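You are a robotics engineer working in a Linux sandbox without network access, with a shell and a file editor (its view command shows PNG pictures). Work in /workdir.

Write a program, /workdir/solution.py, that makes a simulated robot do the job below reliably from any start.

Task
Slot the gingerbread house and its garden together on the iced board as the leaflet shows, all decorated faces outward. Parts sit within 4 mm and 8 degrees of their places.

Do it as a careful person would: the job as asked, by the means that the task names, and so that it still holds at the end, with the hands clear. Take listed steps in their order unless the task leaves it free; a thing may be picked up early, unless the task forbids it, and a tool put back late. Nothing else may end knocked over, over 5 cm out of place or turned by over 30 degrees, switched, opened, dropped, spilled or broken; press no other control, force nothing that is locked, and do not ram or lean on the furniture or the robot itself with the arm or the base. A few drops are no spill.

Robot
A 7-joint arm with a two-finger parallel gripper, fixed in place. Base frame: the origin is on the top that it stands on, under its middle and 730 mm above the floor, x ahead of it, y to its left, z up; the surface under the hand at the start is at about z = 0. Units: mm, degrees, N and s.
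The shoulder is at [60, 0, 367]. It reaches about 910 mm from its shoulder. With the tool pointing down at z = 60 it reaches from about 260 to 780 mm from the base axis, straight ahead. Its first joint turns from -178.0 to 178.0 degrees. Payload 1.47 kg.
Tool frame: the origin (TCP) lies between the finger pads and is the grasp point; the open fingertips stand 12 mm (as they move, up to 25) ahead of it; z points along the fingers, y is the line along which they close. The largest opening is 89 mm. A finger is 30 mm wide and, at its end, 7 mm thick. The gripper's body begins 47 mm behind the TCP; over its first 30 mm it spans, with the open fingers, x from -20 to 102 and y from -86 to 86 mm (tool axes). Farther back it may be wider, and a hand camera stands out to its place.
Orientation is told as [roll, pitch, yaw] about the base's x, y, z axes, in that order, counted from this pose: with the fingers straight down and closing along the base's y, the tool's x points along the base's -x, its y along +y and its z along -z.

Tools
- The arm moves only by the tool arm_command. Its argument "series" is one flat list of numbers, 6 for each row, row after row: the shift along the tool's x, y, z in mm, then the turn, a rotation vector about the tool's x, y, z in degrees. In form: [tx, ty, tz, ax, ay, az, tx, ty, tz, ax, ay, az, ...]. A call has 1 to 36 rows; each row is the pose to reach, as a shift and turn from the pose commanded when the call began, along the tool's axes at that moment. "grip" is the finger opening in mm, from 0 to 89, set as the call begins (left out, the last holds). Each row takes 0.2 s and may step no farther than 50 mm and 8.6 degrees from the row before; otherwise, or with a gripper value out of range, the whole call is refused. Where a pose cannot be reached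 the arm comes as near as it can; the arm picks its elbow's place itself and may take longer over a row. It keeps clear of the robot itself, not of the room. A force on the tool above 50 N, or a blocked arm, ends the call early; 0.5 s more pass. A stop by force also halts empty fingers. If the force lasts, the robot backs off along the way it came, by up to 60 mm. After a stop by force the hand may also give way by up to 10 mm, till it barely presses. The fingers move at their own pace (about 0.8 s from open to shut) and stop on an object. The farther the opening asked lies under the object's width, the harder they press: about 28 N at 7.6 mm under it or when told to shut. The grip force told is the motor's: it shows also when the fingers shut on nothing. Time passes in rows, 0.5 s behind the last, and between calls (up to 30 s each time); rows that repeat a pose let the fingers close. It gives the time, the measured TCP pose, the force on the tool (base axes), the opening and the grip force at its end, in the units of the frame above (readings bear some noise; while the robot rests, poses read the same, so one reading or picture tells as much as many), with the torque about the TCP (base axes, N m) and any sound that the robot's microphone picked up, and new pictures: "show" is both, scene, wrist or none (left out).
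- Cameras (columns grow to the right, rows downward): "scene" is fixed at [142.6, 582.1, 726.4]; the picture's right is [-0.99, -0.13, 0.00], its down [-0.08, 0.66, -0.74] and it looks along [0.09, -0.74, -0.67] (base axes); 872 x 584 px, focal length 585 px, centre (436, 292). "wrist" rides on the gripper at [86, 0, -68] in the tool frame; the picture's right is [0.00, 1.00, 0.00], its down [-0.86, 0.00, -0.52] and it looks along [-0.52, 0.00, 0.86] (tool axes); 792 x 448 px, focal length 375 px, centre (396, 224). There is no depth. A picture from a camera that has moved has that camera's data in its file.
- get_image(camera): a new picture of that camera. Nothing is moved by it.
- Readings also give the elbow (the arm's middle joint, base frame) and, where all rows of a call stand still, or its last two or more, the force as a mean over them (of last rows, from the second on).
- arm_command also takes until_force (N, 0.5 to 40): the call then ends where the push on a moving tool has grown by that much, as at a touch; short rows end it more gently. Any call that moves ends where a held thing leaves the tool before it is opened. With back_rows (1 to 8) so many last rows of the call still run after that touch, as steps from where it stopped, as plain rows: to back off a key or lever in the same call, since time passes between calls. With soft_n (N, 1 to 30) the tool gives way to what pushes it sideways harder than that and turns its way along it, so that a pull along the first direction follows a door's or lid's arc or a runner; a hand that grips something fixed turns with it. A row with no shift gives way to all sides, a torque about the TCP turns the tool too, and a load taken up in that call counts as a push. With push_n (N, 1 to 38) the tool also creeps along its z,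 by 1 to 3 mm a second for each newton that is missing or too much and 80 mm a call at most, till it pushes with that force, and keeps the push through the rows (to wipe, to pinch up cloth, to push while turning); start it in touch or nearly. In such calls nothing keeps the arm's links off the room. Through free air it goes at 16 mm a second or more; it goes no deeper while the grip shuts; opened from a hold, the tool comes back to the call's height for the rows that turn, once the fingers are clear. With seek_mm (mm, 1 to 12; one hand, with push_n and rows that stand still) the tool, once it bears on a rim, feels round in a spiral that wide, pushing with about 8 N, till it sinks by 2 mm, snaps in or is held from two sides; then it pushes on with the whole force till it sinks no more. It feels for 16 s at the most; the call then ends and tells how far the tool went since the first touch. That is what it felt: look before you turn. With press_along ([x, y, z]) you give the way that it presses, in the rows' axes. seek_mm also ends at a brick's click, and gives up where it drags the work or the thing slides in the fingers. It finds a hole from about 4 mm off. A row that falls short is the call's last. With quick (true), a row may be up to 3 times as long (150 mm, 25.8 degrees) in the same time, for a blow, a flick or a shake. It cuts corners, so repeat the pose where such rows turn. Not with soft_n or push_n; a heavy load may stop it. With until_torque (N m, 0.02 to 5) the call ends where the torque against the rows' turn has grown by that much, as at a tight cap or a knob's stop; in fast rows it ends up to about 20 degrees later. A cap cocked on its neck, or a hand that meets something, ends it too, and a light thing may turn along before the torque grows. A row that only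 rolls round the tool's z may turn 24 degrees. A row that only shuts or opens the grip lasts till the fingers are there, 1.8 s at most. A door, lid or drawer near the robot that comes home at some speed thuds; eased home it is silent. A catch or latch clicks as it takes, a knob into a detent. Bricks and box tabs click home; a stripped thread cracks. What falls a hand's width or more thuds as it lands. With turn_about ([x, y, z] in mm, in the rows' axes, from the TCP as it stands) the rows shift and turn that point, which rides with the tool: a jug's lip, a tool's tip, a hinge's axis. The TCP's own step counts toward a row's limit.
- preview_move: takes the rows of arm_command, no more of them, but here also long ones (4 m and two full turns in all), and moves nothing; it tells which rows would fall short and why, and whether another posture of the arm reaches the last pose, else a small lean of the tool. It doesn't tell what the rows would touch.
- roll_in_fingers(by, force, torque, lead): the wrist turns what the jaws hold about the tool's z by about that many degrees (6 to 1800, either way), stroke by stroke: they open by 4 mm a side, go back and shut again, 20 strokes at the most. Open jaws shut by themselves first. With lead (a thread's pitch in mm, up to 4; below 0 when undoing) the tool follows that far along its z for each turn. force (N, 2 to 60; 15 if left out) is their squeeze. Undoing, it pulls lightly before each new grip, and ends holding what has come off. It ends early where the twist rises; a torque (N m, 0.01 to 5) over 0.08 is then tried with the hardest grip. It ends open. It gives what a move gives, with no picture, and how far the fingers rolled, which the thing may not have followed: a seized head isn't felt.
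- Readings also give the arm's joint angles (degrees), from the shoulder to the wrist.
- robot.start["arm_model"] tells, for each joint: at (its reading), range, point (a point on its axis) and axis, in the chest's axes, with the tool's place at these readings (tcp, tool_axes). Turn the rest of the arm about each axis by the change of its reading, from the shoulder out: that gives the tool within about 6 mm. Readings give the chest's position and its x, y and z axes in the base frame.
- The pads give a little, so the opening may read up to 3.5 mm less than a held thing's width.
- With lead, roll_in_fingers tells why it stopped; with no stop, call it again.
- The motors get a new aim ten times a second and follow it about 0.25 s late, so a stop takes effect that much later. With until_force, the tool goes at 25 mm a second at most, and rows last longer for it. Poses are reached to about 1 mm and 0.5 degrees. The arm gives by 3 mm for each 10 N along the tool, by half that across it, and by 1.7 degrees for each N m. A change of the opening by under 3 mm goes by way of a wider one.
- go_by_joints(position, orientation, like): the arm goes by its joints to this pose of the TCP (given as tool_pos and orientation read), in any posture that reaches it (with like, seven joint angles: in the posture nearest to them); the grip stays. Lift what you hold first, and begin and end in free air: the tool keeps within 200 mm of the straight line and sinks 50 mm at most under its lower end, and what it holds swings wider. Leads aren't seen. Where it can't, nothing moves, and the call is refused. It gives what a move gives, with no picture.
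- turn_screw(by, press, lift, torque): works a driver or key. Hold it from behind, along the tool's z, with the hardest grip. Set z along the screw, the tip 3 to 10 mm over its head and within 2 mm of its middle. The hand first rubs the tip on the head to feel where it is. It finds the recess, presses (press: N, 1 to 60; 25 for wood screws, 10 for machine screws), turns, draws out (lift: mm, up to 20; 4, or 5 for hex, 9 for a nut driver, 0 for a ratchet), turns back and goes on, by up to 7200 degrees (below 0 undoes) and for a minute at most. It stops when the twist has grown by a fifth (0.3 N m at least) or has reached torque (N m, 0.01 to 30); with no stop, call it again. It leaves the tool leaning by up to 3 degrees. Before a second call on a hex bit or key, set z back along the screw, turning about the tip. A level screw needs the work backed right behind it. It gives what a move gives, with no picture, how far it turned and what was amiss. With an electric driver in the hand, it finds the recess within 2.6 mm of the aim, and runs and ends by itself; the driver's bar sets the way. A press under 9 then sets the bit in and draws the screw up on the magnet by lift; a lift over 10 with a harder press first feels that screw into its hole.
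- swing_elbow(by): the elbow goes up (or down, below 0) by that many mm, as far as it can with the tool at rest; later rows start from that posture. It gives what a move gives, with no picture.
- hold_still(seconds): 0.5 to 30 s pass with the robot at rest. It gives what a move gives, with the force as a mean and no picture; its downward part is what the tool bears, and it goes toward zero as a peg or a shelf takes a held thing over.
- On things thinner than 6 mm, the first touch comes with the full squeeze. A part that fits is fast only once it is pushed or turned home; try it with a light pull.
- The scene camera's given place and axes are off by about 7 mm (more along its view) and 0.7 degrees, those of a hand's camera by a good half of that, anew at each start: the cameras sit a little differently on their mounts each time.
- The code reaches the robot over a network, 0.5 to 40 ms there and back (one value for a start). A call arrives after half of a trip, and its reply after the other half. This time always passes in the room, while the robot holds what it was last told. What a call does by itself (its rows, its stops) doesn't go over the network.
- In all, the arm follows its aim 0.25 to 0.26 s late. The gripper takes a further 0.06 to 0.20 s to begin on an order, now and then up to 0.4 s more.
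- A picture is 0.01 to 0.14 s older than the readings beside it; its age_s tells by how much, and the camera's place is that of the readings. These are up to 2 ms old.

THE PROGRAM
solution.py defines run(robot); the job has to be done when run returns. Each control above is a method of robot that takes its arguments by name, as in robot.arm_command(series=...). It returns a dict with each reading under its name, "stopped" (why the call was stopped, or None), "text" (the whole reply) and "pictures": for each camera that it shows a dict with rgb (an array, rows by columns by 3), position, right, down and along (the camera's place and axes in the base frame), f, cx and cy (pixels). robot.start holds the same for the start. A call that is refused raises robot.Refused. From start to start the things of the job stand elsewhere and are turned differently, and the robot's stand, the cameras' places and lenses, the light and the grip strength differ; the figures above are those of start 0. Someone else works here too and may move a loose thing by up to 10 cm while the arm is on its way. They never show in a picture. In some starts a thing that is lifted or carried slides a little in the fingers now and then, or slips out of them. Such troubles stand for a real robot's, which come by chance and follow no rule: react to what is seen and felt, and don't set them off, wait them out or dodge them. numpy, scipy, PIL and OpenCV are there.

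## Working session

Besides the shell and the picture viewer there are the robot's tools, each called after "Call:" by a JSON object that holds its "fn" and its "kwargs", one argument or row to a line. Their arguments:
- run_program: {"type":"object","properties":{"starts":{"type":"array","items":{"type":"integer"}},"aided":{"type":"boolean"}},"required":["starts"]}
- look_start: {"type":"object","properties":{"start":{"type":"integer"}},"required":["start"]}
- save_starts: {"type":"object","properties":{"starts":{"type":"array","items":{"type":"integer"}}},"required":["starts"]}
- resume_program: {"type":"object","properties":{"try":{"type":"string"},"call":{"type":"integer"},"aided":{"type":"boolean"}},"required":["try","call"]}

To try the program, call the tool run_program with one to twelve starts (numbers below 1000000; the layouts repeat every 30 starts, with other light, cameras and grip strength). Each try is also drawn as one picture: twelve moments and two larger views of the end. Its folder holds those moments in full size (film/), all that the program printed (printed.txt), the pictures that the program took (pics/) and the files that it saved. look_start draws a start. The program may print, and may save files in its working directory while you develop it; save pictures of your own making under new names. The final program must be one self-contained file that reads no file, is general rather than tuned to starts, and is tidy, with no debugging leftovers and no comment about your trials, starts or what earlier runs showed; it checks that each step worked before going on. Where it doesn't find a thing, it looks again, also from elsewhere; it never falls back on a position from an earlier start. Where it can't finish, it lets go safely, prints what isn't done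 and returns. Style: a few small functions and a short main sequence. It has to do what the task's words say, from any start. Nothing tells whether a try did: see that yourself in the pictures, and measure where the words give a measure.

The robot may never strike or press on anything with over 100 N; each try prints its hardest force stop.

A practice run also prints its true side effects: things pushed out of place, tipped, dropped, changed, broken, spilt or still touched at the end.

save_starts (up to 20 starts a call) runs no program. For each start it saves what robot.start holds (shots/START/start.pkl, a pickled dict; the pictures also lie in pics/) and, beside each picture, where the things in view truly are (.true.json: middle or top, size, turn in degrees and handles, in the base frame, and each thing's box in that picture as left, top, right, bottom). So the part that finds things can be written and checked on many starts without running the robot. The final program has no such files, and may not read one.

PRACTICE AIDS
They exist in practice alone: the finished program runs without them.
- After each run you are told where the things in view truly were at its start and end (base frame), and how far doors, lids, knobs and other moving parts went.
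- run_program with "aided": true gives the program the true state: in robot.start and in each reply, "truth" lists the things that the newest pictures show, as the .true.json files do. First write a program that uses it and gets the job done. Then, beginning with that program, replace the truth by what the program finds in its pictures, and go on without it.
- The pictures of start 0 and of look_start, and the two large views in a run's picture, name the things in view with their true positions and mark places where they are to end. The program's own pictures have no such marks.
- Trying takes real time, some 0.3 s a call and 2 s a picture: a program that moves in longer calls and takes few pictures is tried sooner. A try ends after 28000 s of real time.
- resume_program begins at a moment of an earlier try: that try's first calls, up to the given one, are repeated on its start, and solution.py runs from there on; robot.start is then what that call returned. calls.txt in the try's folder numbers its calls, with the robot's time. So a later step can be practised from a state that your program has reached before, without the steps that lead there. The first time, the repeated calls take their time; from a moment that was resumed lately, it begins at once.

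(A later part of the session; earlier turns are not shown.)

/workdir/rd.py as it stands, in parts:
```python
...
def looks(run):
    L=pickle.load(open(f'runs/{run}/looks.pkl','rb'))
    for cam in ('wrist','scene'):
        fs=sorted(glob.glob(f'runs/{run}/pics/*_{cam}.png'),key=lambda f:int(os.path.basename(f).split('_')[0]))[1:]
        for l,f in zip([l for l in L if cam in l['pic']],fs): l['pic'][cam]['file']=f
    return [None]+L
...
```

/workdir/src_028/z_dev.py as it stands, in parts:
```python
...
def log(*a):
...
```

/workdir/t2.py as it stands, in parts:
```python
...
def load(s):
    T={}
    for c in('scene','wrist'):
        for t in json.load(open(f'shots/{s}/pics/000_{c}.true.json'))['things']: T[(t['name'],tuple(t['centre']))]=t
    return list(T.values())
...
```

Call:
{"fn": "run_program", "kwargs": {
  "starts": [44,37,43,55,39,30,51,49],
  "aided": true
}}

```text
start 44: the program ran to its end; ended at 1282 s after 833 calls; force stops 0; side effects: none; picture: runs/032_start44/film.png
truly, at the start (base frame, mm): iced board middle [241.0, 220.0, 10.0], turned -91.0 degrees; ridge biscuit middle [395.0, -92.0, 36.0], turned -90.0 degrees; door gable middle [386.0, 526.0, 63.0], turned -98.0 degrees; window gable middle [425.0, 520.0, 63.0], turned -98.0 degrees; chimney biscuit middle [250.0, -176.0, 36.0], turned -90.0 degrees; gingerbread man middle [299.0, -7.0, 44.0], turned -90.0 degrees; snowman biscuit middle [299.0, -92.0, 45.0], turned -90.0 degrees; wall biscuit middle [232.0, 548.0, 43.0], turned -98.0 degrees; roof biscuit middle [309.0, 537.0, 56.0], turned -98.0 degrees; forked tree biscuit middle [298.0, -177.0, 47.0], turned -90.0 degrees; pointed tree biscuit middle [347.0, -7.0, 51.0], turned -90.0 degrees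; fence biscuit middle [251.0, -6.0, 30.0], turned -90.0 degrees; wall biscuit middle [270.0, 542.0, 43.0], turned -98.0 degrees; roof biscuit middle [347.0, 531.0, 56.0], turned -98.0 degrees; forked tree biscuit middle [346.0, -177.0, 47.0], turned -90.0 degrees; pointed tree biscuit middle [347.0, -92.0, 51.0], turned -90.0 degrees
truly, at the end (base frame, mm): iced board middle [257.0, 220.0, 10.0], turned -85.0 degrees; ridge biscuit middle [286.0, 221.0, 137.0], turned 4.0 degrees; door gable middle [241.0, 217.0, 76.0], turned -85.0 degrees; window gable middle [331.0, 225.0, 76.0], turned 95.0 degrees; chimney biscuit middle [286.0, 221.0, 165.0], turned -86.0 degrees; gingerbread man middle [299.0, -7.0, 44.0], turned -90.0 degrees; snowman biscuit middle [299.0, -92.0, 45.0], turned -90.0 degrees; wall biscuit middle [282.0, 267.0, 44.0], turned -175.0 degrees; roof biscuit middle [283.0, 265.0, 100.0], turned -175.0 degrees; forked tree biscuit middle [298.0, -177.0, 47.0], turned -90.0 degrees; pointed tree biscuit middle [347.0, -7.0, 51.0], turned -90.0 degrees; fence biscuit middle [251.0, -6.0, 30.0], turned -90.0 degrees; wall biscuit middle [290.0, 177.0, 44.0], turned 5.0 degrees; roof biscuit middle [289.0, 177.0, 100.0], turned 5.0 degrees; forked tree biscuit middle [346.0, -177.0, 47.0], turned -90.0 degrees; pointed tree biscuit middle [347.0, -92.0, 51.0], turned -90.0 degrees
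the board is too near the arm
the board is too near the arm
the board is too near the arm
Not finished: the board is too near the arm
cpu 59 clock 1281.9 last: 1276.8 c830 #95   find again board 0.79 [-0.87 -12.14 -4.58]

start 37: the program ran to its end; ended at 1334 s after 892 calls; force stops 0; side effects: none; picture: runs/032_start37/film.png
truly, at the start (base frame, mm): iced board middle [262.0, 235.0, 10.0], turned -98.0 degrees; ridge biscuit middle [324.0, -82.0, 36.0], turned -67.0 degrees; door gable middle [282.0, 534.0, 63.0], turned -103.0 degrees; window gable middle [320.0, 525.0, 63.0], turned -103.0 degrees; chimney biscuit middle [224.0, -217.0, 36.0], turned -67.0 degrees; gingerbread man middle [203.0, -41.0, 44.0], turned -67.0 degrees; snowman biscuit middle [236.0, -120.0, 45.0], turned -67.0 degrees; wall biscuit middle [130.0, 570.0, 43.0], turned -103.0 degrees; roof biscuit middle [206.0, 552.0, 56.0], turned -103.0 degrees; forked tree biscuit middle [269.0, -198.0, 47.0], turned -67.0 degrees; pointed tree biscuit middle [247.0, -23.0, 51.0], turned -67.0 degrees; fence biscuit middle [159.0, -60.0, 30.0], turned -67.0 degrees; wall biscuit middle [168.0, 561.0, 43.0], turned -103.0 degrees; roof biscuit middle [244.0, 543.0, 56.0], turned -103.0 degrees; forked tree biscuit middle [313.0, -179.0, 47.0], turned -67.0 degrees; pointed tree biscuit middle [280.0, -101.0, 51.0], turned -67.0 degrees
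truly, at the end (base frame, mm): iced board middle [279.0, 232.0, 10.0], turned -92.0 degrees; ridge biscuit middle [308.0, 230.0, 137.0], turned -3.0 degrees; door gable middle [263.0, 232.0, 76.0], turned -93.0 degrees; window gable middle [353.0, 228.0, 76.0], turned 87.0 degrees; chimney biscuit middle [307.0, 230.0, 165.0], turned -93.0 degrees; gingerbread man middle [203.0, -41.0, 44.0], turned -67.0 degrees; snowman biscuit middle [236.0, -120.0, 45.0], turned -67.0 degrees; wall biscuit middle [310.0, 275.0, 44.0], turned 177.0 degrees; roof biscuit middle [310.0, 274.0, 100.0], turned 177.0 degrees; forked tree biscuit middle [269.0, -198.0, 47.0], turned -67.0 degrees; pointed tree biscuit middle [247.0, -23.0, 51.0], turned -67.0 degrees; fence biscuit middle [159.0, -60.0, 30.0], turned -67.0 degrees; wall biscuit middle [306.0, 185.0, 44.0], turned -3.0 degrees; roof biscuit middle [305.0, 186.0, 100.0], turned -3.0 degrees; forked tree biscuit middle [313.0, -179.0, 47.0], turned -67.0 degrees; pointed tree biscuit middle [280.0, -101.0, 51.0], turned -67.0 degrees
the board is too near the arm
the board is too near the arm
the board is too near the arm
Not finished: the board is too near the arm
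cpu 59 clock 1333.7 last: 1328.7 c889 #95   find again board 0.86 [-0.42 -8.91 -2.97]

start 43: the program ran to its end; ended at 1128 s after 812 calls; force stops 0; side effects: ginger roof2 is still touched; picture: runs/032_start43/film.png
truly, at the start (base frame, mm): iced board middle [500.0, 93.0, 10.0], turned -135.0 degrees; ridge biscuit middle [313.0, -160.0, 36.0], turned -110.0 degrees; door gable middle [717.0, 332.0, 63.0], turned -116.0 degrees; window gable middle [752.0, 315.0, 63.0], turned -116.0 degrees; chimney biscuit middle [148.0, -189.0, 36.0], turned -110.0 degrees; gingerbread man middle [253.0, -47.0, 44.0], turned -110.0 degrees; snowman biscuit middle [223.0, -126.0, 45.0], turned -110.0 degrees; wall biscuit middle [576.0, 400.0, 43.0], turned -116.0 degrees; roof biscuit middle [647.0, 366.0, 56.0], turned -116.0 degrees; forked tree biscuit middle [193.0, -206.0, 47.0], turned -110.0 degrees; pointed tree biscuit middle [298.0, -63.0, 51.0], turned -110.0 degrees; fence biscuit middle [208.0, -30.0, 30.0], turned -110.0 degrees; wall biscuit middle [611.0, 383.0, 43.0], turned -116.0 degrees; roof biscuit middle [682.0, 349.0, 56.0], turned -116.0 degrees; forked tree biscuit middle [238.0, -223.0, 47.0], turned -110.0 degrees; pointed tree biscuit middle [268.0, -143.0, 51.0], turned -110.0 degrees
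truly, at the end (base frame, mm): iced board middle [500.0, 93.0, 10.0], turned -135.0 degrees; ridge biscuit middle [521.0, 72.0, 137.0], turned -45.0 degrees; door gable middle [489.0, 104.0, 76.0], turned -135.0 degrees; chimney biscuit middle [148.0, -189.0, 36.0], turned -110.0 degrees; gingerbread man middle [253.0, -47.0, 44.0], turned -110.0 degrees; snowman biscuit middle [223.0, -126.0, 45.0], turned -110.0 degrees; wall biscuit middle [553.0, 104.0, 44.0], turned 136.0 degrees; roof biscuit middle [620.0, 369.0, 56.0], turned -110.0 degrees; forked tree biscuit middle [193.0, -206.0, 47.0], turned -110.0 degrees; pointed tree biscuit middle [298.0, -63.0, 51.0], turned -110.0 degrees; fence biscuit middle [208.0, -30.0, 30.0], turned -110.0 degrees; wall biscuit middle [489.0, 40.0, 44.0], turned -44.0 degrees; roof biscuit middle [658.0, 332.0, 72.0], turned -109.0 degrees; pointed tree biscuit middle [268.0, -143.0, 51.0], turned -110.0 degrees; fence biscuit middle [178.0, -109.0, 30.0], turned -110.0 degrees; large biscuit holder middle [645.0, 361.0, 9.0], turned -110.0 degrees
the right roof does not go in
Not finished: the right roof does not go in
cpu 28 clock 1127.6 last: 1124.5 c809 #52   feel [1.61 1.99] 13 24

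start 55: the program ran to its end; ended at 199 s after 154 calls; force stops 0; side effects: ginger wall2 broken; picture: runs/032_start55/film.png
truly, at the start (base frame, mm): iced board middle [261.0, -4.0, 10.0], turned -85.0 degrees; ridge biscuit middle [213.0, -325.0, 36.0], turned -79.0 degrees; door gable middle [318.0, 304.0, 63.0], turned -88.0 degrees; window gable middle [357.0, 306.0, 63.0], turned -88.0 degrees; chimney biscuit middle [88.0, -436.0, 36.0], turned -79.0 degrees; gingerbread man middle [103.0, -260.0, 44.0], turned -79.0 degrees; snowman biscuit middle [119.0, -344.0, 45.0], turned -79.0 degrees; wall biscuit middle [162.0, 299.0, 43.0], turned -88.0 degrees; roof biscuit middle [240.0, 302.0, 56.0], turned -88.0 degrees; forked tree biscuit middle [135.0, -427.0, 47.0], turned -79.0 degrees; pointed tree biscuit middle [150.0, -251.0, 51.0], turned -79.0 degrees; fence biscuit middle [56.0, -269.0, 30.0], turned -79.0 degrees; wall biscuit middle [201.0, 300.0, 43.0], turned -88.0 degrees; roof biscuit middle [279.0, 303.0, 56.0], turned -88.0 degrees; forked tree biscuit middle [182.0, -418.0, 47.0], turned -79.0 degrees; pointed tree biscuit middle [166.0, -335.0, 51.0], turned -79.0 degrees
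truly, at the end (base frame, mm): iced board middle [261.0, -4.0, 10.0], turned -85.0 degrees; ridge biscuit middle [213.0, -325.0, 36.0], turned -79.0 degrees; door gable middle [318.0, 304.0, 63.0], turned -88.0 degrees; window gable middle [357.0, 306.0, 63.0], turned -88.0 degrees; chimney biscuit middle [88.0, -436.0, 36.0], turned -79.0 degrees; gingerbread man middle [103.0, -260.0, 44.0], turned -79.0 degrees; snowman biscuit middle [119.0, -344.0, 45.0], turned -79.0 degrees; wall biscuit middle [286.0, 43.0, 44.0], turned -175.0 degrees; roof biscuit middle [240.0, 302.0, 56.0], turned -88.0 degrees; forked tree biscuit middle [135.0, -427.0, 47.0], turned -79.0 degrees; pointed tree biscuit middle [150.0, -251.0, 51.0], turned -79.0 degrees; fence biscuit middle [56.0, -269.0, 30.0], turned -79.0 degrees; wall biscuit middle [1600.0, 7700.0, -60705.0], turned -88.0 degrees; roof biscuit middle [279.0, 303.0, 56.0], turned -88.0 degrees; forked tree biscuit middle [182.0, -418.0, 47.0], turned -79.0 degrees; pointed tree biscuit middle [166.0, -335.0, 51.0], turned -79.0 degrees
the fingers get no hold of the right wall
the fingers get no hold of the right wall
the fingers get no hold of the right wall
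Not finished: the fingers get no hold of the right wall
cpu 14 clock 198.7 last:  189.3 c145 #18   pinch 9.9/0.2 8.6/0.1 7.2/0.2 6.4/0.1

start 39: the program ran to its end; ended at 1339 s after 997 calls; force stops 0; side effects: none; picture: runs/032_start39/film.png
truly, at the start (base frame, mm): iced board middle [445.0, -168.0, 10.0], turned 137.0 degrees; ridge biscuit middle [244.0, 142.0, 36.0], turned 116.0 degrees; door gable middle [652.0, -374.0, 63.0], turned 127.0 degrees; window gable middle [621.0, -397.0, 63.0], turned 127.0 degrees; chimney biscuit middle [337.0, 281.0, 36.0], turned 116.0 degrees; gingerbread man middle [368.0, 107.0, 44.0], turned 116.0 degrees; snowman biscuit middle [331.0, 184.0, 45.0], turned 116.0 degrees; wall biscuit middle [777.0, -280.0, 43.0], turned 127.0 degrees; roof biscuit middle [715.0, -327.0, 56.0], turned 127.0 degrees; forked tree biscuit middle [294.0, 260.0, 47.0], turned 116.0 degrees; pointed tree biscuit middle [324.0, 86.0, 51.0], turned 116.0 degrees; fence biscuit middle [411.0, 128.0, 30.0], turned 116.0 degrees; wall biscuit middle [746.0, -303.0, 43.0], turned 127.0 degrees; roof biscuit middle [683.0, -350.0, 56.0], turned 127.0 degrees; forked tree biscuit middle [250.0, 239.0, 47.0], turned 116.0 degrees; pointed tree biscuit middle [287.0, 163.0, 51.0], turned 116.0 degrees
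truly, at the end (base frame, mm): iced board middle [445.0, -168.0, 10.0], turned 137.0 degrees; ridge biscuit middle [425.0, -190.0, 137.0], turned -133.0 degrees; door gable middle [455.0, -157.0, 76.0], turned 138.0 degrees; window gable middle [395.0, -223.0, 76.0], turned -42.0 degrees; chimney biscuit middle [425.0, -190.0, 165.0], turned 138.0 degrees; gingerbread man middle [532.0, -136.0, 46.0], turned 137.0 degrees; snowman biscuit middle [470.0, -79.0, 47.0], turned 138.0 degrees; wall biscuit middle [458.0, -220.0, 44.0], turned 48.0 degrees; roof biscuit middle [458.0, -220.0, 100.0], turned 48.0 degrees; forked tree biscuit middle [335.0, -107.0, 48.0], turned 137.0 degrees; pointed tree biscuit middle [514.0, -272.0, 64.0], turned -132.0 degrees; fence biscuit middle [585.0, -185.0, 31.0], turned 137.0 degrees; wall biscuit middle [392.0, -159.0, 44.0], turned -132.0 degrees; roof biscuit middle [392.0, -160.0, 100.0], turned -132.0 degrees; forked tree biscuit middle [514.0, -272.0, 48.0], turned 138.0 degrees; pointed tree biscuit middle [335.0, -108.0, 64.0], turned -132.0 degrees
cpu 45 clock 1339.2 last: 1339.2 c996 #114   placed true[1.5 0.1 0.0] yaw 1 tilt 0 0.92

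start 30: the program ran to its end; ended at 903 s after 655 calls; force stops 0; side effects: none; picture: runs/032_start30/film.png
truly, at the start (base frame, mm): iced board middle [292.0, -118.0, 10.0], turned -94.0 degrees; ridge biscuit middle [357.0, -483.0, 36.0], turned -110.0 degrees; door gable middle [327.0, 212.0, 63.0], turned -86.0 degrees; window gable middle [366.0, 214.0, 63.0], turned -86.0 degrees; chimney biscuit middle [192.0, -513.0, 36.0], turned -110.0 degrees; gingerbread man middle [296.0, -371.0, 44.0], turned -110.0 degrees; snowman biscuit middle [267.0, -450.0, 45.0], turned -110.0 degrees; wall biscuit middle [171.0, 201.0, 43.0], turned -86.0 degrees; roof biscuit middle [249.0, 206.0, 56.0], turned -86.0 degrees; forked tree biscuit middle [237.0, -530.0, 47.0], turned -110.0 degrees; pointed tree biscuit middle [341.0, -387.0, 51.0], turned -110.0 degrees; fence biscuit middle [251.0, -354.0, 30.0], turned -110.0 degrees; wall biscuit middle [210.0, 204.0, 43.0], turned -86.0 degrees; roof biscuit middle [288.0, 209.0, 56.0], turned -86.0 degrees; forked tree biscuit middle [282.0, -547.0, 47.0], turned -110.0 degrees; pointed tree biscuit middle [312.0, -467.0, 51.0], turned -110.0 degrees
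truly, at the end (base frame, mm): iced board middle [292.0, -118.0, 10.0], turned -94.0 degrees; ridge biscuit middle [322.0, -119.0, 137.0], turned 176.0 degrees; door gable middle [277.0, -116.0, 76.0], turned -94.0 degrees; window gable middle [367.0, -122.0, 76.0], turned 86.0 degrees; chimney biscuit middle [192.0, -513.0, 36.0], turned -110.0 degrees; gingerbread man middle [296.0, -371.0, 44.0], turned -110.0 degrees; snowman biscuit middle [267.0, -450.0, 45.0], turned -110.0 degrees; wall biscuit middle [325.0, -75.0, 44.0], turned 176.0 degrees; roof biscuit middle [504.0, -60.0, 4.0], turned -90.0 degrees; forked tree biscuit middle [237.0, -530.0, 47.0], turned -110.0 degrees; pointed tree biscuit middle [341.0, -387.0, 51.0], turned -110.0 degrees; fence biscuit middle [251.0, -354.0, 30.0], turned -110.0 degrees; wall biscuit middle [319.0, -165.0, 44.0], turned -4.0 degrees; roof biscuit middle [319.0, -163.0, 100.0], turned -4.0 degrees; forked tree biscuit middle [282.0, -547.0, 47.0], turned -110.0 degrees; pointed tree biscuit middle [312.0, -467.0, 51.0], turned -110.0 degrees
the left roof does not go in
Not finished: the left roof slipped out of the fingers
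cpu 29 clock 902.0 last:  902.0 c652 #74   held - [-0.00 0.00 0.00 0.00 0.00 -0.00] 0.00 F 0.0

start 51: the program ran to its end; ended at 1519 s after 1357 calls; force stops 0; side effects: ginger front broken; ginger ridge broken; picture: runs/032_start51/film.png
truly, at the start (base frame, mm): iced board middle [263.0, -123.0, 10.0], turned -86.0 degrees; ridge biscuit middle [380.0, -481.0, 36.0], turned -92.0 degrees; door gable middle [398.0, 158.0, 63.0], turned -94.0 degrees; window gable middle [437.0, 155.0, 63.0], turned -94.0 degrees; chimney biscuit middle [232.0, -560.0, 36.0], turned -92.0 degrees; gingerbread man middle [287.0, -392.0, 44.0], turned -92.0 degrees; snowman biscuit middle [284.0, -477.0, 45.0], turned -92.0 degrees; wall biscuit middle [243.0, 170.0, 43.0], turned -94.0 degrees; roof biscuit middle [321.0, 164.0, 56.0], turned -94.0 degrees; forked tree biscuit middle [280.0, -562.0, 47.0], turned -92.0 degrees; pointed tree biscuit middle [335.0, -394.0, 51.0], turned -92.0 degrees; fence biscuit middle [239.0, -390.0, 30.0], turned -92.0 degrees; wall biscuit middle [282.0, 167.0, 43.0], turned -94.0 degrees; roof biscuit middle [359.0, 161.0, 56.0], turned -94.0 degrees; forked tree biscuit middle [328.0, -564.0, 47.0], turned -92.0 degrees; pointed tree biscuit middle [332.0, -479.0, 51.0], turned -92.0 degrees
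truly, at the end (base frame, mm): iced board middle [263.0, -123.0, 9.0], turned -86.0 degrees; ridge biscuit middle [15650.0, 7600.0, -60700.0], turned 4.0 degrees; window gable middle [337.0, -118.0, 76.0], turned 94.0 degrees; chimney biscuit middle [232.0, -559.0, 36.0], turned -92.0 degrees; snowman biscuit middle [284.0, -477.0, 45.0], turned -92.0 degrees; roof biscuit middle [289.0, -77.0, 95.0], turned -176.0 degrees; forked tree biscuit middle [280.0, -562.0, 47.0], turned -92.0 degrees; pointed tree biscuit middle [335.0, -394.0, 51.0], turned -92.0 degrees; fence biscuit middle [239.0, -390.0, 30.0], turned -92.0 degrees; roof biscuit middle [295.0, -170.0, 103.0], turned 10.0 degrees; forked tree biscuit middle [328.0, -564.0, 47.0], turned -92.0 degrees; pointed tree biscuit middle [332.0, -479.0, 51.0], turned -92.0 degrees; fence biscuit middle [236.0, -475.0, 30.0], turned -92.0 degrees; small biscuit holder middle [308.0, -478.0, 9.0], turned -92.0 degrees
the left roof does not go in
the left roof does not go in
the board is not to be found
the board is not to be found
the board is not to be found
Not finished: the board is not to be found
cpu 66 clock 1519.5 last: 1519.5 c1356 #109   placed true[-0.4 -0.4 0.0] yaw 1 tilt 0 0.86

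start 49: the program ran to its end; ended at 1094 s after 985 calls; force stops 0; side effects: none; picture: runs/032_start49/film.png
truly, at the start (base frame, mm): iced board middle [312.0, 243.0, 10.0], turned -87.0 degrees; ridge biscuit middle [342.0, -93.0, 36.0], turned -94.0 degrees; door gable middle [289.0, 549.0, 63.0], turned -90.0 degrees; window gable middle [328.0, 549.0, 63.0], turned -90.0 degrees; chimney biscuit middle [192.0, -167.0, 36.0], turned -94.0 degrees; gingerbread man middle [252.0, -1.0, 44.0], turned -94.0 degrees; snowman biscuit middle [246.0, -86.0, 45.0], turned -94.0 degrees; wall biscuit middle [133.0, 548.0, 43.0], turned -90.0 degrees; roof biscuit middle [211.0, 549.0, 56.0], turned -90.0 degrees; forked tree biscuit middle [240.0, -171.0, 47.0], turned -94.0 degrees; pointed tree biscuit middle [300.0, -5.0, 51.0], turned -94.0 degrees; fence biscuit middle [204.0, 2.0, 30.0], turned -94.0 degrees; wall biscuit middle [172.0, 549.0, 43.0], turned -90.0 degrees; roof biscuit middle [250.0, 549.0, 56.0], turned -90.0 degrees; forked tree biscuit middle [288.0, -174.0, 47.0], turned -94.0 degrees; pointed tree biscuit middle [294.0, -89.0, 51.0], turned -94.0 degrees
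truly, at the end (base frame, mm): iced board middle [312.0, 243.0, 10.0], turned -87.0 degrees; ridge biscuit middle [342.0, 244.0, 137.0], turned 2.0 degrees; door gable middle [298.0, 243.0, 76.0], turned -87.0 degrees; window gable middle [387.0, 246.0, 76.0], turned 93.0 degrees; chimney biscuit middle [342.0, 244.0, 165.0], turned -87.0 degrees; gingerbread man middle [255.0, -3.0, 44.0], turned -91.0 degrees; snowman biscuit middle [253.0, -87.0, 45.0], turned -91.0 degrees; wall biscuit middle [340.0, 289.0, 44.0], turned -177.0 degrees; roof biscuit middle [340.0, 289.0, 100.0], turned -178.0 degrees; forked tree biscuit middle [348.0, 122.0, 48.0], turned -87.0 degrees; pointed tree biscuit middle [335.0, 367.0, 64.0], turned 3.0 degrees; fence biscuit middle [207.0, -1.0, 30.0], turned -91.0 degrees; roof biscuit middle [344.0, 200.0, 100.0], turned 2.0 degrees; forked tree biscuit middle [335.0, 367.0, 48.0], turned -87.0 degrees; pointed tree biscuit middle [347.0, 122.0, 64.0], turned 3.0 degrees; fence biscuit middle [205.0, -86.0, 30.0], turned -91.0 degrees
the arm does not reach the left fence and its place
the arm does not reach the left fence and its place
the arm does not reach the left fence and its place
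Not finished: the arm does not reach the left fence and its place
cpu 45 clock 1093.5 last: 1084.8 c982 #93   PREVIEW 23 (row 21: joint 2, 4 at its end (1 is at the shoulder); short by 26.0 mm and
```

```bash
cd /workdir; cat > f.sh <<'E'
sed -E 's/([0-9]\.[0-9])[0-9]/\1/g; s/ +/ /g; s/-0\.0\b/0/g; s/\.0\b//g' | awk '/PREVIEW/{n++; if(n>1)next} !/PREVIEW/{n=0} /feel/{k++; f=f" "$(NF-1); if(k==1)h=$1" "$2" "$3; l=$0; next} k{sub(/.*feel/,"",l); print h" feel x"k":"f" last"l; k=0; f=""} {print} END{if(k)print h" feel x"k":"f}' | cut -c1-${1:-190}
E
echo 55; sed -n '/right wall plan/,$p' runs/032_start55/log.txt | sh f.sh 600 | head -8; echo 44;  sed -n '/room/,$p' runs/032_start44/log.txt | grep -v -E "sight|find" | sh f.sh 400 | head -16
```

```text
55
 115.8 c88 #15 right wall plan 0 lean [0 0]
 124.1 c94 #16 sight large rack 0.8 [-0.5 -0.1 0]
 124.1 c94 #16 there true[0.1 -0.2 0.5] yaw -0 tilt 0 0.9
 129.2 c97 #16 pinch 9.2/0.1 9.3/0 8.5/0 8.7/0.1 8/0.8 8.1/0.5
 141.1 c109 #16 HEARD heard: crash
 142.1 c109 #16 pinch 0.6/0
 151.7 c117 #16 right wall plan 0 lean [0 0]
 159.5 c123 #17 sight large rack 0.7 [-0.1 -0.2 0]
44
 718.9 c493 #65 room board 42 115
 722.9 c499 #65 board plan 0 lean [25 -10]
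739.6 c507 #66 feel x1: 18 last [0 0] 18 20
 745.1 c508 #66 pushed [-1.6 0.5 2.1] 51.2 0.1
 756.4 c516 #67 room board 40.3 115
 759.7 c520 #67 board plan 0 lean [25 -10]
775.8 c528 #68 feel x1: 18 last [0 0] 18 20
 781.2 c529 #68 pushed [-1.5 -0.9 1.3] 51 0.1
 792.3 c537 #69 room board 38.7 115
 795.7 c541 #69 board plan 0 lean [25 -10]
812.1 c549 #70 feel x1: 19 last [0 0] 19 20
 817.4 c550 #70 pushed [-1.2 0 2.1] 50.6 0.1
 829.2 c558 #71 room board 37.3 115
 832.4 c562 #71 board plan 0 lean [25 -10]
848.5 c570 #72 feel x1: 19 last [0 0] 19 20
 853.6 c571 #72 pushed [0 0.4 2.9] 51.3 0
```

```bash
cd /workdir; for s in 43 30 51; do echo == $s; sed -n '/right roof plan/,$p' runs/032_start$s/log.txt | grep -v -E "sight|pinch|grasp|there|PREVIEW" | sh f.sh 150 | head -48; done
```

```text
== 43
 366.7 c242 #39 right roof plan 0 lean [33 0]
 366.7 c244 #39 right roof plan 0 lean [0 0]
 388.3 c262 #41 held true[-0.8 0 0] yaw -0 tilt 0 [-72.8 -0.2 0 0 0 -0.1] 0.5 F 3.1
 390.6 c264 #42 held true[-0.6 -0.5 0.4] yaw -0 tilt 0 [0.9 0.1 -7.6 0.6 -0.1 -0.2] 0.6 F 3
 390.6 c265 #42 SHORT arm_command [7.9 80.1 74.8 41 -72.2 87.4 -175.1] row 21 (row 21: joint 7 at its end (1 is at the shoulder); short by 2 mm and 6 
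 396.3 c266 #43 held true[7.2 0.8 -2.2] yaw -0 tilt 10 [0 0 0 0 0 0] 0 F 3.1
 410.1 c271 #44 find again large rack 0.7 [5.1 -18.4 6.4]
 420.5 c276 #45 held true[28.7 0 -3.5] yaw -0 tilt 34 [0 0 0 0 0 0.1] 0 F 3.1
424.4 c279 #45 feel x1: 0 last [0 0] 0 24
 424.4 c280 #45 STOP stopped in row 1: the held thing left the tool; the commanded pose is now the me [-0.5 -0.3 -1.1]
427.6 c282 #45 feel x42: 0 0 1 1 2 2 2 3 4 5 6 6 7 8 9 10 11 12 15 16 16 16 16 17 16 16 17 16 17 17 17 17 16 16 17 16 16 16 16 17 16 16 last [1.4 2.3]
 591 c409 #46 held true[22.3 -0.4 3.2] yaw 0 tilt 5 [0 0.3 -0.3 0 -0.9 -0.4] 0.3 F 3.7
598.9 c412 #46 feel x25: 16 16 16 16 16 16 17 16 16 17 15 15 16 16 16 16 14 16 16 16 16 16 16 16 15 last [1.6 1.9] 15 24
 694.8 c488 #47 held true[22.4 0 1.8] yaw -0 tilt 5 [0 0.4 0.7 0 -2.4 -0.2] 0.2 F 3.4
702.9 c491 #47 feel x25: 15 15 15 16 15 15 15 15 15 16 14 15 15 15 16 14 15 15 14 14 15 15 15 14 14 last [1.6 1.9] 14 24
 796 c566 #47 SHORT arm_command [57.8 83 -79.8 52.1 78.1 86.7 175.4] n: row 8 (row 8: joint 7 at its end (1 is at the shoulder); short by 1 mm and 4 d
 799 c567 #48 held true[25.3 -0.1 1.5] yaw 0 tilt 9 [1.7 0 0.3 1 -0.1 -0.8] 0.6 F 3.5
 799 c569 #48 SHORT arm_command [57 87.5 -96.9 50.5 92 97 175.6] n: row 1 (row 1: joint 7 at its end (1 is at the shoulder); short by 7 mm and 0 degre
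 813.7 c573 #49 find again large rack 0.7 [-0.1 -0.1 -0.1]
 818 c576 #50 held true[24.7 0.6 0] yaw -0 tilt 8 [0 -0.4 0 0.1 -0.1 0.2] 0.1 F 3.1
824.6 c579 #50 feel x25: 11 12 12 13 13 12 13 12 13 13 13 13 13 13 13 13 13 13 13 13 13 12 13 13 13 last [1.6 1.9] 13 24
 923.6 c655 #51 held true[22.4 -0.1 -0.2] yaw -0 tilt 5 [0 0 0 0 0 0] 0 F 3.3
931 c658 #51 feel x25: 13 13 13 13 13 13 13 13 13 14 13 14 14 14 14 14 14 14 14 14 15 14 15 14 14 last [1.6 1.9] 14 24
1027.8 c734 #52 held true[22.4 -1 0.5] yaw -0 tilt 6 [0 -0.2 0 0.4 0 -0.1] 0.3 F 3.4
1035.6 c737 #52 feel x25: 13 13 14 14 14 14 14 14 14 14 14 13 14 14 14 14 13 14 13 14 13 13 14 14 13
== 30
 345 c244 #39 right roof plan 0 lean [33 0]
 379.8 c276 #41 held true[-0.3 0.3 0] yaw -0 tilt 0 [0 -0.6 -0.2 -0.1 0 0] 0.6 F 4.8
 392.5 c279 #42 held true[-0.5 -0.7 0.3] yaw 0 tilt 61 [0 0.7 0.1 0.8 0.3 -1.5] 0.2 F 4.4
 408.9 c286 #43 held true[-0.4 0.7 -1.2] yaw 1 tilt 60 [-0.9 -0.3 1.5 -0.3 -0.2 0.3] 0.7 F 4.3
 408.9 c287 #43 droop true[-0.8 0.7 4.3] yaw -3 tilt 60 -4.5
 419.5 c294 #44 hook true[-1.4 0.7 0.6] yaw -0 tilt 52 True 4.3 3.8
423.9 c296 #44 feel x3: 12 15 27 last [0 -0.6] 27 30
 434.8 c303 #45 held true[-1 -0.4 0] yaw -0 tilt 45 [0 0 0 0 0 0] 0 F 4.2
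 441.9 c308 #46 placed true[-1.5 -0.1 -0.2] yaw -0 tilt 45 0.7
 449.4 c315 #46 left roof plan 0 lean [33 0]
 449.4 c317 #46 left roof plan 0 lean [0 0]
 466.7 c332 #48 held true[0.7 -0.7 0] yaw -0 tilt 0 [-2 -0.3 3.7 0.8 1.2 -0.1] 0.8 F 3.9
 468.9 c334 #49 held true[0.3 -0.5 0.7] yaw 0 tilt 0 [-0.1 0 -7.9 0.3 0.2 -0.2] 0.8 F 3.6
 476.6 c336 #50 held true[0.2 0.7 0.3] yaw 0 tilt 1 [-1.4 -0.4 -0.4 -0.1 -0.3 0.1] 0.6 F 4.5
 476.6 c338 #50 SHORT arm_command [124.7 -99.7 -84.2 153.5 -88.7 101.4 -175.4] n: row 7 (row 7: joint 7 at its end (1 is at the shoulder); short by 4 
482.5 c339 #50 feel x1: 8 last [0 0] 8 24
 483.3 c341 #50 SHORT arm_command [123.7 -72.1 -90.6 153.8 -82.5 73.9 -175.7] n: row 1 (row 1: joint 7 at its end (1 is at the shoulder); short by 3 m
485.8 c342 #50 feel x4: 8 9 10 19 last [-1.3 -0.1] 19 24
 499.5 c352 #51 held true[0.1 -0.6 -0.6] yaw 0 tilt 1 [-1.4 0 -0.1 0.3 0.9 -0.4] 0.6 F 3.5
 503.5 c356 #52 placed true[1 0.3 0] yaw -0 tilt 0 0.8
 515.3 c362 #52 left roof plan 0 lean [33 0]
 555.5 c397 #54 held true[1.1 -0.2 0] yaw -0 tilt 0 [0.1 -0.6 -0.1 -0.2 -0.1 0] 0.9 F 4.3
 568.4 c400 #55 held true[1 0.1 0.1] yaw 0 tilt 62 [0.1 -0.5 -0.1 -0.1 -0.1 0] 0.3 F 4.1
 586.8 c407 #56 held true[0.8 1.1 -12.3] yaw -8 tilt 62 [0 -0.1 0 0.2 0.3 -0.4] 0.9 F 4.4
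 586.8 c408 #56 droop true[3.2 1.1 9] yaw 7 tilt 62 -16.2
 597.5 c415 #57 hook true[2.7 -5.4 2.4] yaw -2 tilt 53 False 4.7 6.8
 601.6 c418 #58 held true[2.5 0.7 0.8] yaw 0 tilt 60 [0 0 0 0.9 0.4 -0.5] 0.9 F 4.6
 601.6 c419 #58 droop true[2.6 0.7 9.8] yaw 6 tilt 60 -23.1
 612.3 c426 #59 hook true[2.5 -5.3 3.5] yaw -2 tilt 53 False 4.8 7.2
 616.5 c429 #60 held true[3 1.8 0.6] yaw 0 tilt 60 [0 -0.1 0 1.3 0.3 -0.4] 0.9 F 4.6
 616.5 c430 #60 droop true[3 1.8 11.5] yaw 7 tilt 60 -31.4
 627.3 c437 #61 hook true[3.2 -0.2 0.6] yaw -1 tilt 52 True 4.3 4.3
632.8 c439 #61 feel x25: 16 14 11 18 14 8 5 15 9 7 3 18 13 7 10 10 9 6 4 3 8 9 6 11 20 last [1.6 1.9] 20 31
 736 c516 #62 held true[1.2 1.6 -0.7] yaw -0 tilt 60 [0 -0.2 0 1.5 0.3 -0.3] 1 F 4.5
 736 c517 #62 droop true[1.6 1.6 7.6] yaw 5 tilt 60 -37.9
 747.8 c524 #63 hook true[1.9 -5.1 1.6] yaw -3 tilt 53 True 4.5 5.7
749.5 c526 #63 feel x7: 0 0 0 0 0 0 0 last [-0.4 1.1] 0 31
 767.5 c547 #63 STOP stopped in row 6: the arm was blocked (hand on something outside); the commanded [-0.3 0.1 -0.9]
769.2 c547 #63 feel x2: 0 0 last [1.7 0.4] 0 31
 773.8 c553 #63 STOP stopped in row 7: the arm was blocked (hand on something outside); the commanded [0.4 0.6 -0.4]
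775.7 c553 #63 feel x2: 0 0 last [0.8 -1.3] 0 31
 780.5 c559 #63 STOP stopped in row 9: the arm was blocked (hand on something outside); the commanded [-1.3 -0.3 -0.7]
782.8 c559 #63 feel x1: 0 last [0.6 1.4] 0 31
 784.3 c562 #63 STOP stopped in row 6: the arm was blocked (hand on something outside); the commanded [1.3 0.5 -0.7]
785.8 c562 #63 feel x2: 0 0 last [2.3 -0.3] 0 31
 790.2 c568 #63 STOP stopped in row 8: the arm was blocked (hand on something outside); the commanded [0.8 0.4 -0.7]
792.2 c568 #63 feel x1: 0 last [-1.4 1.4] 0 31
 793.6 c571 #63 STOP stopped in row 4: the arm was blocked (hand on something outside); the commanded [0 -0.8 0.2]
== 51
 388.2 c271 #39 right roof plan 0 lean [33 0]
 423 c302 #41 held true[-0.1 -0.4 0] yaw 0 tilt 0 [0.1 -0.2 -0.2 0.1 -0.4 0.1] 0.4 F 3.9
 436.1 c305 #42 held true[-0.7 0.4 0.7] yaw 0 tilt 61 [-0.2 0.3 0.3 -0.4 -0.8 -0.1] 1 F 4.5
 452.4 c312 #43 held true[-0.3 1 -1.3] yaw 0 tilt 60 [0 -0.6 0.1 0 2.3 0.3] 0.6 F 4.5
 452.4 c313 #43 droop true[-0.6 1 2.7] yaw -3 tilt 60 -3.4
 463.1 c320 #44 hook true[-0.4 0.5 -0.4] yaw 0 tilt 52 True 4.5 4.6
466.2 c322 #44 feel x3: 8 9 27 last [0 -0.6] 27 30
 477.1 c329 #45 held true[-1.3 -0.3 -0.1] yaw 0 tilt 45 [0 0 0 0 0 0] 0 F 4.7
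 484.3 c334 #46 placed true[-1.3 -0.7 -0.8] yaw 0 tilt 45 0.9
 492.8 c341 #46 left roof plan 0 lean [33 0]
 492.8 c343 #46 left roof plan 0 lean [0 0]
 521.6 c368 #48 held true[0.3 0.1 0] yaw 0 tilt 0 [0 0 0 0 0 0] 0.1 F 2.6
 523.9 c370 #49 held true[0.2 -0.6 -0.4] yaw 0 tilt 0 [-25.6 0.1 -1.2 -0.3 1.5 -0.4] 0.8 F 2.9
 523.9 c371 #49 SHORT arm_command [117.3 -99.3 -78.8 147.1 -85.8 103.9 -175.3] row 23 (row 23: joint 7 at its end (1 is at the shoulder); short by 3 m
 530.2 c372 #50 held true[0.5 -0.3 -0.1] yaw -0 tilt 1 [0 0.2 0 -0.1 0 -0.4] 0.4 F 2.7
 530.2 c374 #50 HEARD heard: crash, crash stops so far: 1 stopped in row 5: the ar
 530.2 c374 #50 SHORT arm_command [119.8 -115.4 -77.9 147.8 -94.8 117.9 -175.5] row 4 (row 4: joint 2, 7 at its end (1 is at the shoulder); short by 5
 532.7 c375 #50 SHORT arm_command [117.2 -103.2 -80.8 147.8 -89.8 106.2 -175.1] n: row 1 (row 1: joint 7 at its end (1 is at the shoulder); short by 2
533.5 c375 #50 feel x1: 0 last [0 0] 0 24
 533.5 c376 #50 SHORT arm_command [116.3 -99.4 -82 148 -88.6 102.5 -175.3] n: row 1 (row 1: joint 7 at its end (1 is at the shoulder); short by 28 mm 
 534.3 c377 #50 SHORT arm_command [116.3 -99.5 -82.2 147.7 -88.4 102.4 -175.5] n: row 1 (row 1: joint 7 at its end (1 is at the shoulder); short by 4 
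 535 c378 #50 SHORT arm_command [116.2 -99.5 -82.5 147.7 -88.7 102.3 -175.6] n: row 1 (row 1: joint 7 at its end (1 is at the shoulder); short by 26 m
535.7 c378 #50 feel x1: 0 last [-0.4 0.3] 0 24
 535.7 c379 #50 SHORT arm_command [116.3 -99.5 -82.5 147.7 -88.7 102.3 -175.6] n: row 1 (row 1: joint 7 at its end (1 is at the shoulder); short by 27
 536.5 c380 #50 SHORT arm_command [116.1 -97.5 -83.2 147.7 -88.2 100.6 -175.1] n: row 1 (row 1: joint 7 at its end (1 is at the shoulder); short by 3 
 537.2 c381 #50 SHORT arm_command [116.1 -97.5 -83.2 147.7 -88.2 100.7 -175.1] n: row 1 (row 1: joint 7 at its end (1 is at the shoulder); short by 22
537.9 c381 #50 feel x1: 0 last [0 -0.6] 0 24
 537.9 c382 #50 SHORT arm_command [116.1 -97.5 -83.2 147.7 -88.2 100.7 -175.1] n: row 1 (row 1: joint 7 at its end (1 is at the shoulder); short by 22
 538.6 c383 #50 SHORT arm_command [116.1 -97.5 -83.5 147.7 -88.3 100.6 -175.1] n: row 1 (row 1: joint 7 at its end (1 is at the shoulder); short by 3 
 539.4 c384 #50 SHORT arm_command [116.1 -97.5 -83.4 147.7 -88.3 100.6 -175.1] n: row 1 (row 1: joint 7 at its end (1 is at the shoulder); short by 23
540.1 c384 #50 feel x1: 0 last [0.7 0.6] 0 24
 540.1 c385 #50 SHORT arm_command [116.1 -97.5 -83.4 147.7 -88.3 100.6 -175.1] n: row 1 (row 1: joint 7 at its end (1 is at the shoulder); short by 22
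 540.9 c386 #50 SHORT arm_command [115.8 -97.6 -84 147.6 -88.4 100.4 -175.4] n: row 2 (row 2: joint 7 at its end (1 is at the shoulder); short by 5 mm
 541.8 c387 #50 SHORT arm_command [115.8 -97.6 -84 147.6 -88.4 100.4 -175.4] n: row 1 (row 1: joint 7 at its end (1 is at the shoulder); short by 20 m
542.5 c387 #50 feel x1: 0 last [-1.3 -0.1] 0 24
 542.5 c388 #50 SHORT arm_command [115.8 -97.6 -84 147.6 -88.4 100.4 -175.4] n: row 1 (row 1: joint 7 at its end (1 is at the shoulder); short by 18 m
 543.2 c389 #50 SHORT arm_command [115.4 -96.3 -84.6 147.8 -88.2 99 -175.6] n: row 1 (row 1: joint 7 at its end (1 is at the shoulder); short by 3 mm 
 544 c390 #50 SHORT arm_command [115.4 -96.4 -84.9 147.4 -88 98.9 -175.3] n: row 1 (row 1: joint 7 at its end (1 is at the shoulder); short by 16 mm a
544.7 c390 #50 feel x1: 0 last [1.2 -0.5] 0 24
 544.7 c391 #50 SHORT arm_command [115.3 -95.4 -85.4 147.5 -87.9 97.8 -175.3] n: row 1 (row 1: joint 7 at its end (1 is at the shoulder); short by 15 
 545.5 c392 #50 SHORT arm_command [115.5 -97.7 -85.1 147.5 -88.9 99.9 -175.3] n: row 1 (row 1: joint 7 at its end (1 is at the shoulder); short by 4 m
 546.2 c393 #50 SHORT arm_command [115.4 -97.7 -85.1 147.5 -88.9 99.9 -175.3] n: row 1 (row 1: joint 7 at its end (1 is at the shoulder); short by 14 
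546.9 c393 #50 feel x1: 0 last [-0.4 1.1] 0 24
 546.9 c394 #50 SHORT arm_command [115.4 -97.7 -85.1 147.5 -88.9 99.9 -175.3] n: row 1 (row 1: joint 7 at its end (1 is at the shoulder); short by 12 
 547.6 c395 #50 SHORT arm_command [115.3 -96 -85.6 147.5 -88.4 98.2 -175.3] n: row 1 (row 1: joint 7 at its end (1 is at the shoulder); short by 4 mm 
 548.4 c396 #50 SHORT arm_command [115.3 -96.1 -85.6 147.5 -88.4 98.3 -175.3] n: row 1 (row 1: joint 7 at its end (1 is at the shoulder); short by 13 
549.1 c396 #50 feel x1: 0 last [-0.8 -1.1] 0 24
 549.1 c397 #50 SHORT arm_command [115.3 -96.1 -85.6 147.5 -88.4 98.3 -175.3] n: row 1 (row 1: joint 7 at its end (1 is at the shoulder); short by 12 
```

```bash
cd /workdir; for d in runs/032*; do echo $d $(stat -c %y $d/log.txt | cut -c12-19) $(stat -c %y $d/solution.py | cut -c12-19) $(stat -c %y $d/film.png | cut -c12-19) $(ls -tr --time-style=full-iso -l $d/pics | sed -n '2p;$p' | awk '{print substr($7,1,8)}'); done; cat runs/032_start55/calls.txt | sed -n 96,112p; python3 - <<'E'
import pickle
for s in (30,51,43):
    L=pickle.load(open(f'runs/032_start{s}/looks.pkl','rb'))
    print(s); 
    for i in ((39,42,45,46,47,48,49,50,51,52,53,55,56) if s!=43 else (38,39,40,41,42,43)): print(i,L[i-1]['q'])
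E
```

```text
runs/032_start30 03:47:43 03:16:10 00:00:00 00:00:00 00:00:00
runs/032_start37 03:54:23 03:15:33 00:00:00 00:00:00 00:00:00
runs/032_start39 03:59:21 03:16:18 00:00:00 00:00:00 00:00:00
runs/032_start43 03:50:34 03:16:21 00:00:00 00:00:00 00:00:00
runs/032_start44 03:51:36 03:15:30 00:00:00 00:00:00 00:00:00
runs/032_start49 03:51:54 03:16:17 00:00:00 00:00:00 00:00:00
runs/032_start51 04:54:47 03:15:35 00:00:00 00:00:00 00:00:00
runs/032_start55 03:21:24 03:15:36 00:00:00 00:00:00 00:00:00
96 128.3 s arm_command
97 129.2 s arm_command
98 130.5 s arm_command
99 131.7 s arm_command
100 132.9 s arm_command
101 134.2 s arm_command
102 135.1 s arm_command
103 136.0 s arm_command
104 136.9 s arm_command
105 138.4 s arm_command
106 139.3 s arm_command
107 140.2 s arm_command
108 141.1 s arm_command
109 142.1 s arm_command
110 143.0 s arm_command
111 145.3 s arm_command
112 146.6 s arm_command
30
39 [-30.4, -48.6, 1.1, 169.2, 10.5, 46.5, -32.1]
42 [-1.5, -40.6, 33.1, 157.0, -6.9, 68.9, -67.9]
45 [9.3, 37.3, -14.5, 115.1, -28.2, 74.7, -146.8]
46 [11.9, 26.4, -12.8, 105.5, -27.4, 94.8, -152.7]
47 [47.2, -28.1, 0.2, 163.9, 0.4, 44.3, -46.9]
48 [46.5, -4.1, 1.0, 167.3, -0.3, 16.9, -46.2]
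49 [46.6, -8.6, 1.0, 167.3, 0.0, 21.3, -46.5]
50 [125.9, -99.2, -78.2, 152.9, -83.8, 103.3, -174.9]
51 [123.4, -87.5, -91.8, 153.7, -90.1, 86.8, -175.6]
52 [125.4, -88.5, -71.5, 150.8, -72.7, 97.5, -175.1]
53 [10.7, -22.2, -1.3, 170.7, 54.0, 41.6, -128.6]
55 [-2.4, -41.3, 34.0, 156.9, -6.2, 69.4, -68.5]
56 [-57.3, 38.9, 36.3, 108.3, 11.1, 92.7, 134.2]
51
39 [-28.4, -20.5, 8.4, 145.5, -5.6, 73.6, 157.8]
42 [0.8, -26.5, 17.5, 150.6, -21.0, 67.0, -59.3]
45 [5.1, 30.6, -6.8, 125.3, -37.6, 70.8, -141.8]
46 [8.1, 17.3, -3.7, 118.1, -33.2, 90.5, -149.7]
47 [31.1, -20.5, 1.1, 158.7, 0.5, 42.1, -53.8]
48 [30.8, 0.1, 1.4, 161.9, -0.1, 18.1, -53.7]
49 [30.8, -4.0, 1.5, 161.9, 0.2, 22.1, -53.9]
50 [117.0, -99.4, -78.7, 147.2, -85.5, 103.8, -175.5]
51 [114.9, -89.3, -87.7, 147.7, -87.5, 91.7, -175.2]
52 [114.7, -97.2, -87.4, 147.2, -91.9, 98.2, -175.4]
53 [114.4, -95.2, -87.8, 147.5, -91.9, 96.1, -175.3]
55 [113.0, -91.8, -91.6, 154.1, -92.3, 91.0, 1.3]
56 [115.6, -90.0, -71.2, 151.1, -73.6, 99.0, 2.6]
43
38 [-11.7, 23.4, 14.7, 113.7, 10.5, 57.8, -139.5]
39 [-12.8, 14.3, 15.5, 108.9, 11.4, 71.1, -137.6]
40 [28.4, 62.9, 2.2, 39.2, -1.9, 77.7, -34.3]
41 [28.4, 69.2, 2.2, 44.0, -2.4, 67.0, -34.0]
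42 [28.4, 68.2, 2.3, 43.4, -2.4, 68.6, -34.0]
43 [8.0, 80.1, 74.6, 40.8, -72.1, 87.4, -175.2]
```

```bash
cd /workdir; cat src/x_grip.py; ls runs | tr '\n' ' ' | cut -c1-1500; echo; python3 - <<'E'
import glob,re,numpy as np
F=[];n=0
for f in glob.glob('runs/02[4-9]*/log.txt')+glob.glob('runs/03*/log.txt'):
    for l in open(f):
        if 'pinch' in l:
            a=[tuple(map(float,x.split('/'))) for x in l.split('pinch')[1].split()]
            free=9.5
            for w,fo in a:
                n+=1
                if free<=8.05: F.append(fo)
                free=min(free,w)
F=np.array(F); print(n,len(F)); print(np.histogram(F,np.arange(0,8,0.5))[0])
E
```

```text
def _run(robot):
    b=Builder(robot); arm=b.arm; D=[]; shut=arm.grip(0)['grip_force']; log('shut',shut); arm.grip(89)
    b.survey(); rng=np.random.default_rng(int(abs(robot.start['joint angles'][0])*100))
    def G(x,z,phi): return pose(x,0,z,pitch=phi)@pose(z=FINGERTIP)@FINGERS_DOWN
    try:
      for idx,g in ((5,G(68,45,27)),(6,G(65,50,27))):
        part=b.parts[idx]; stand=part.stand
        arm.grip(OPEN)
        arm.travel(shifted(stand.place@part.seat@g,[0,0,100]),CRUISE); b.sight(stand)
        t=stand.place@part.seat@g; arm.move(shifted(t,[0,0,70]))
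        if arm.move(t,8,until_force=4):
            arm.settle(t)
            for k in range(100):
                off=(0,0)
                if k%5==0:
                    off=(rng.uniform(-.7,.7),rng.uniform(-.4,.4)); arm.move(t@pose(y=off[0],yaw=off[1]),grip=15.); r0=arm.reply; pre=15
                else: pre=rng.uniform(11,15); r0=arm.grip(pre)
                ask=rng.uniform(3.6,4.7); r1=arm.grip(ask); crash='crash' in r1['text']
                D.append(dict(name=part.name,k=k,off=off,pre=pre,ask=ask,w0=r0['grip_width'],w=r1['grip_width'],f=r1['grip_force'],crash=crash,shut=shut))
                if crash: break
        arm.grip(OPEN); arm.move(shifted(arm.at,[0,0,100]),20)
    finally: pickle.dump(D,open('grip.pkl','wb')); log('n',len(D),'shut',shut)
003_start0 004_start0 005_start0 006_start0 007_start0 007_start7 007_start9 008_start17 009_start17 010_start13 010_start17 011_start17 011_start47 012_start107 012_start137 012_start167 012_start17 012_start77 013_start17 014_start17 015_start13 015_start14 015_start16 015_start17 015_start21 015_start26 015_start7 015_start9 016_start13 016_start17 016_start19 016_start26 017_start14 017_start19 017_start26 018_start107 018_start137 018_start14 018_start17 019_start14 019_start17 019_start19 020_start0 020_start17 020_start19 020_start20 020_start4 020_start6 021_start0 021_start1 021_start2 021_start3 021_start4 022_start20 023_start0 023_start16 023_start17 023_start19 023_start26 024_start0 025_start0 025_start16 025_start17 025_start19 025_start26 026_start0 027_start17 027_start19 027_start26 028_start0 028_start16 028_start17 028_start19 028_start26 028_start9 029_start0 029_start16 029_start17 029_start19 029_start26 029_start9 030_start14 031_start0 031_start1 032_start30 032_start37 032_start39 032_start43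 032_start44 032_start49 032_start51 032_start55 

1072 729
[325  68  26  28  70  51  37  29  57  31   7   0   0   0   0]
```

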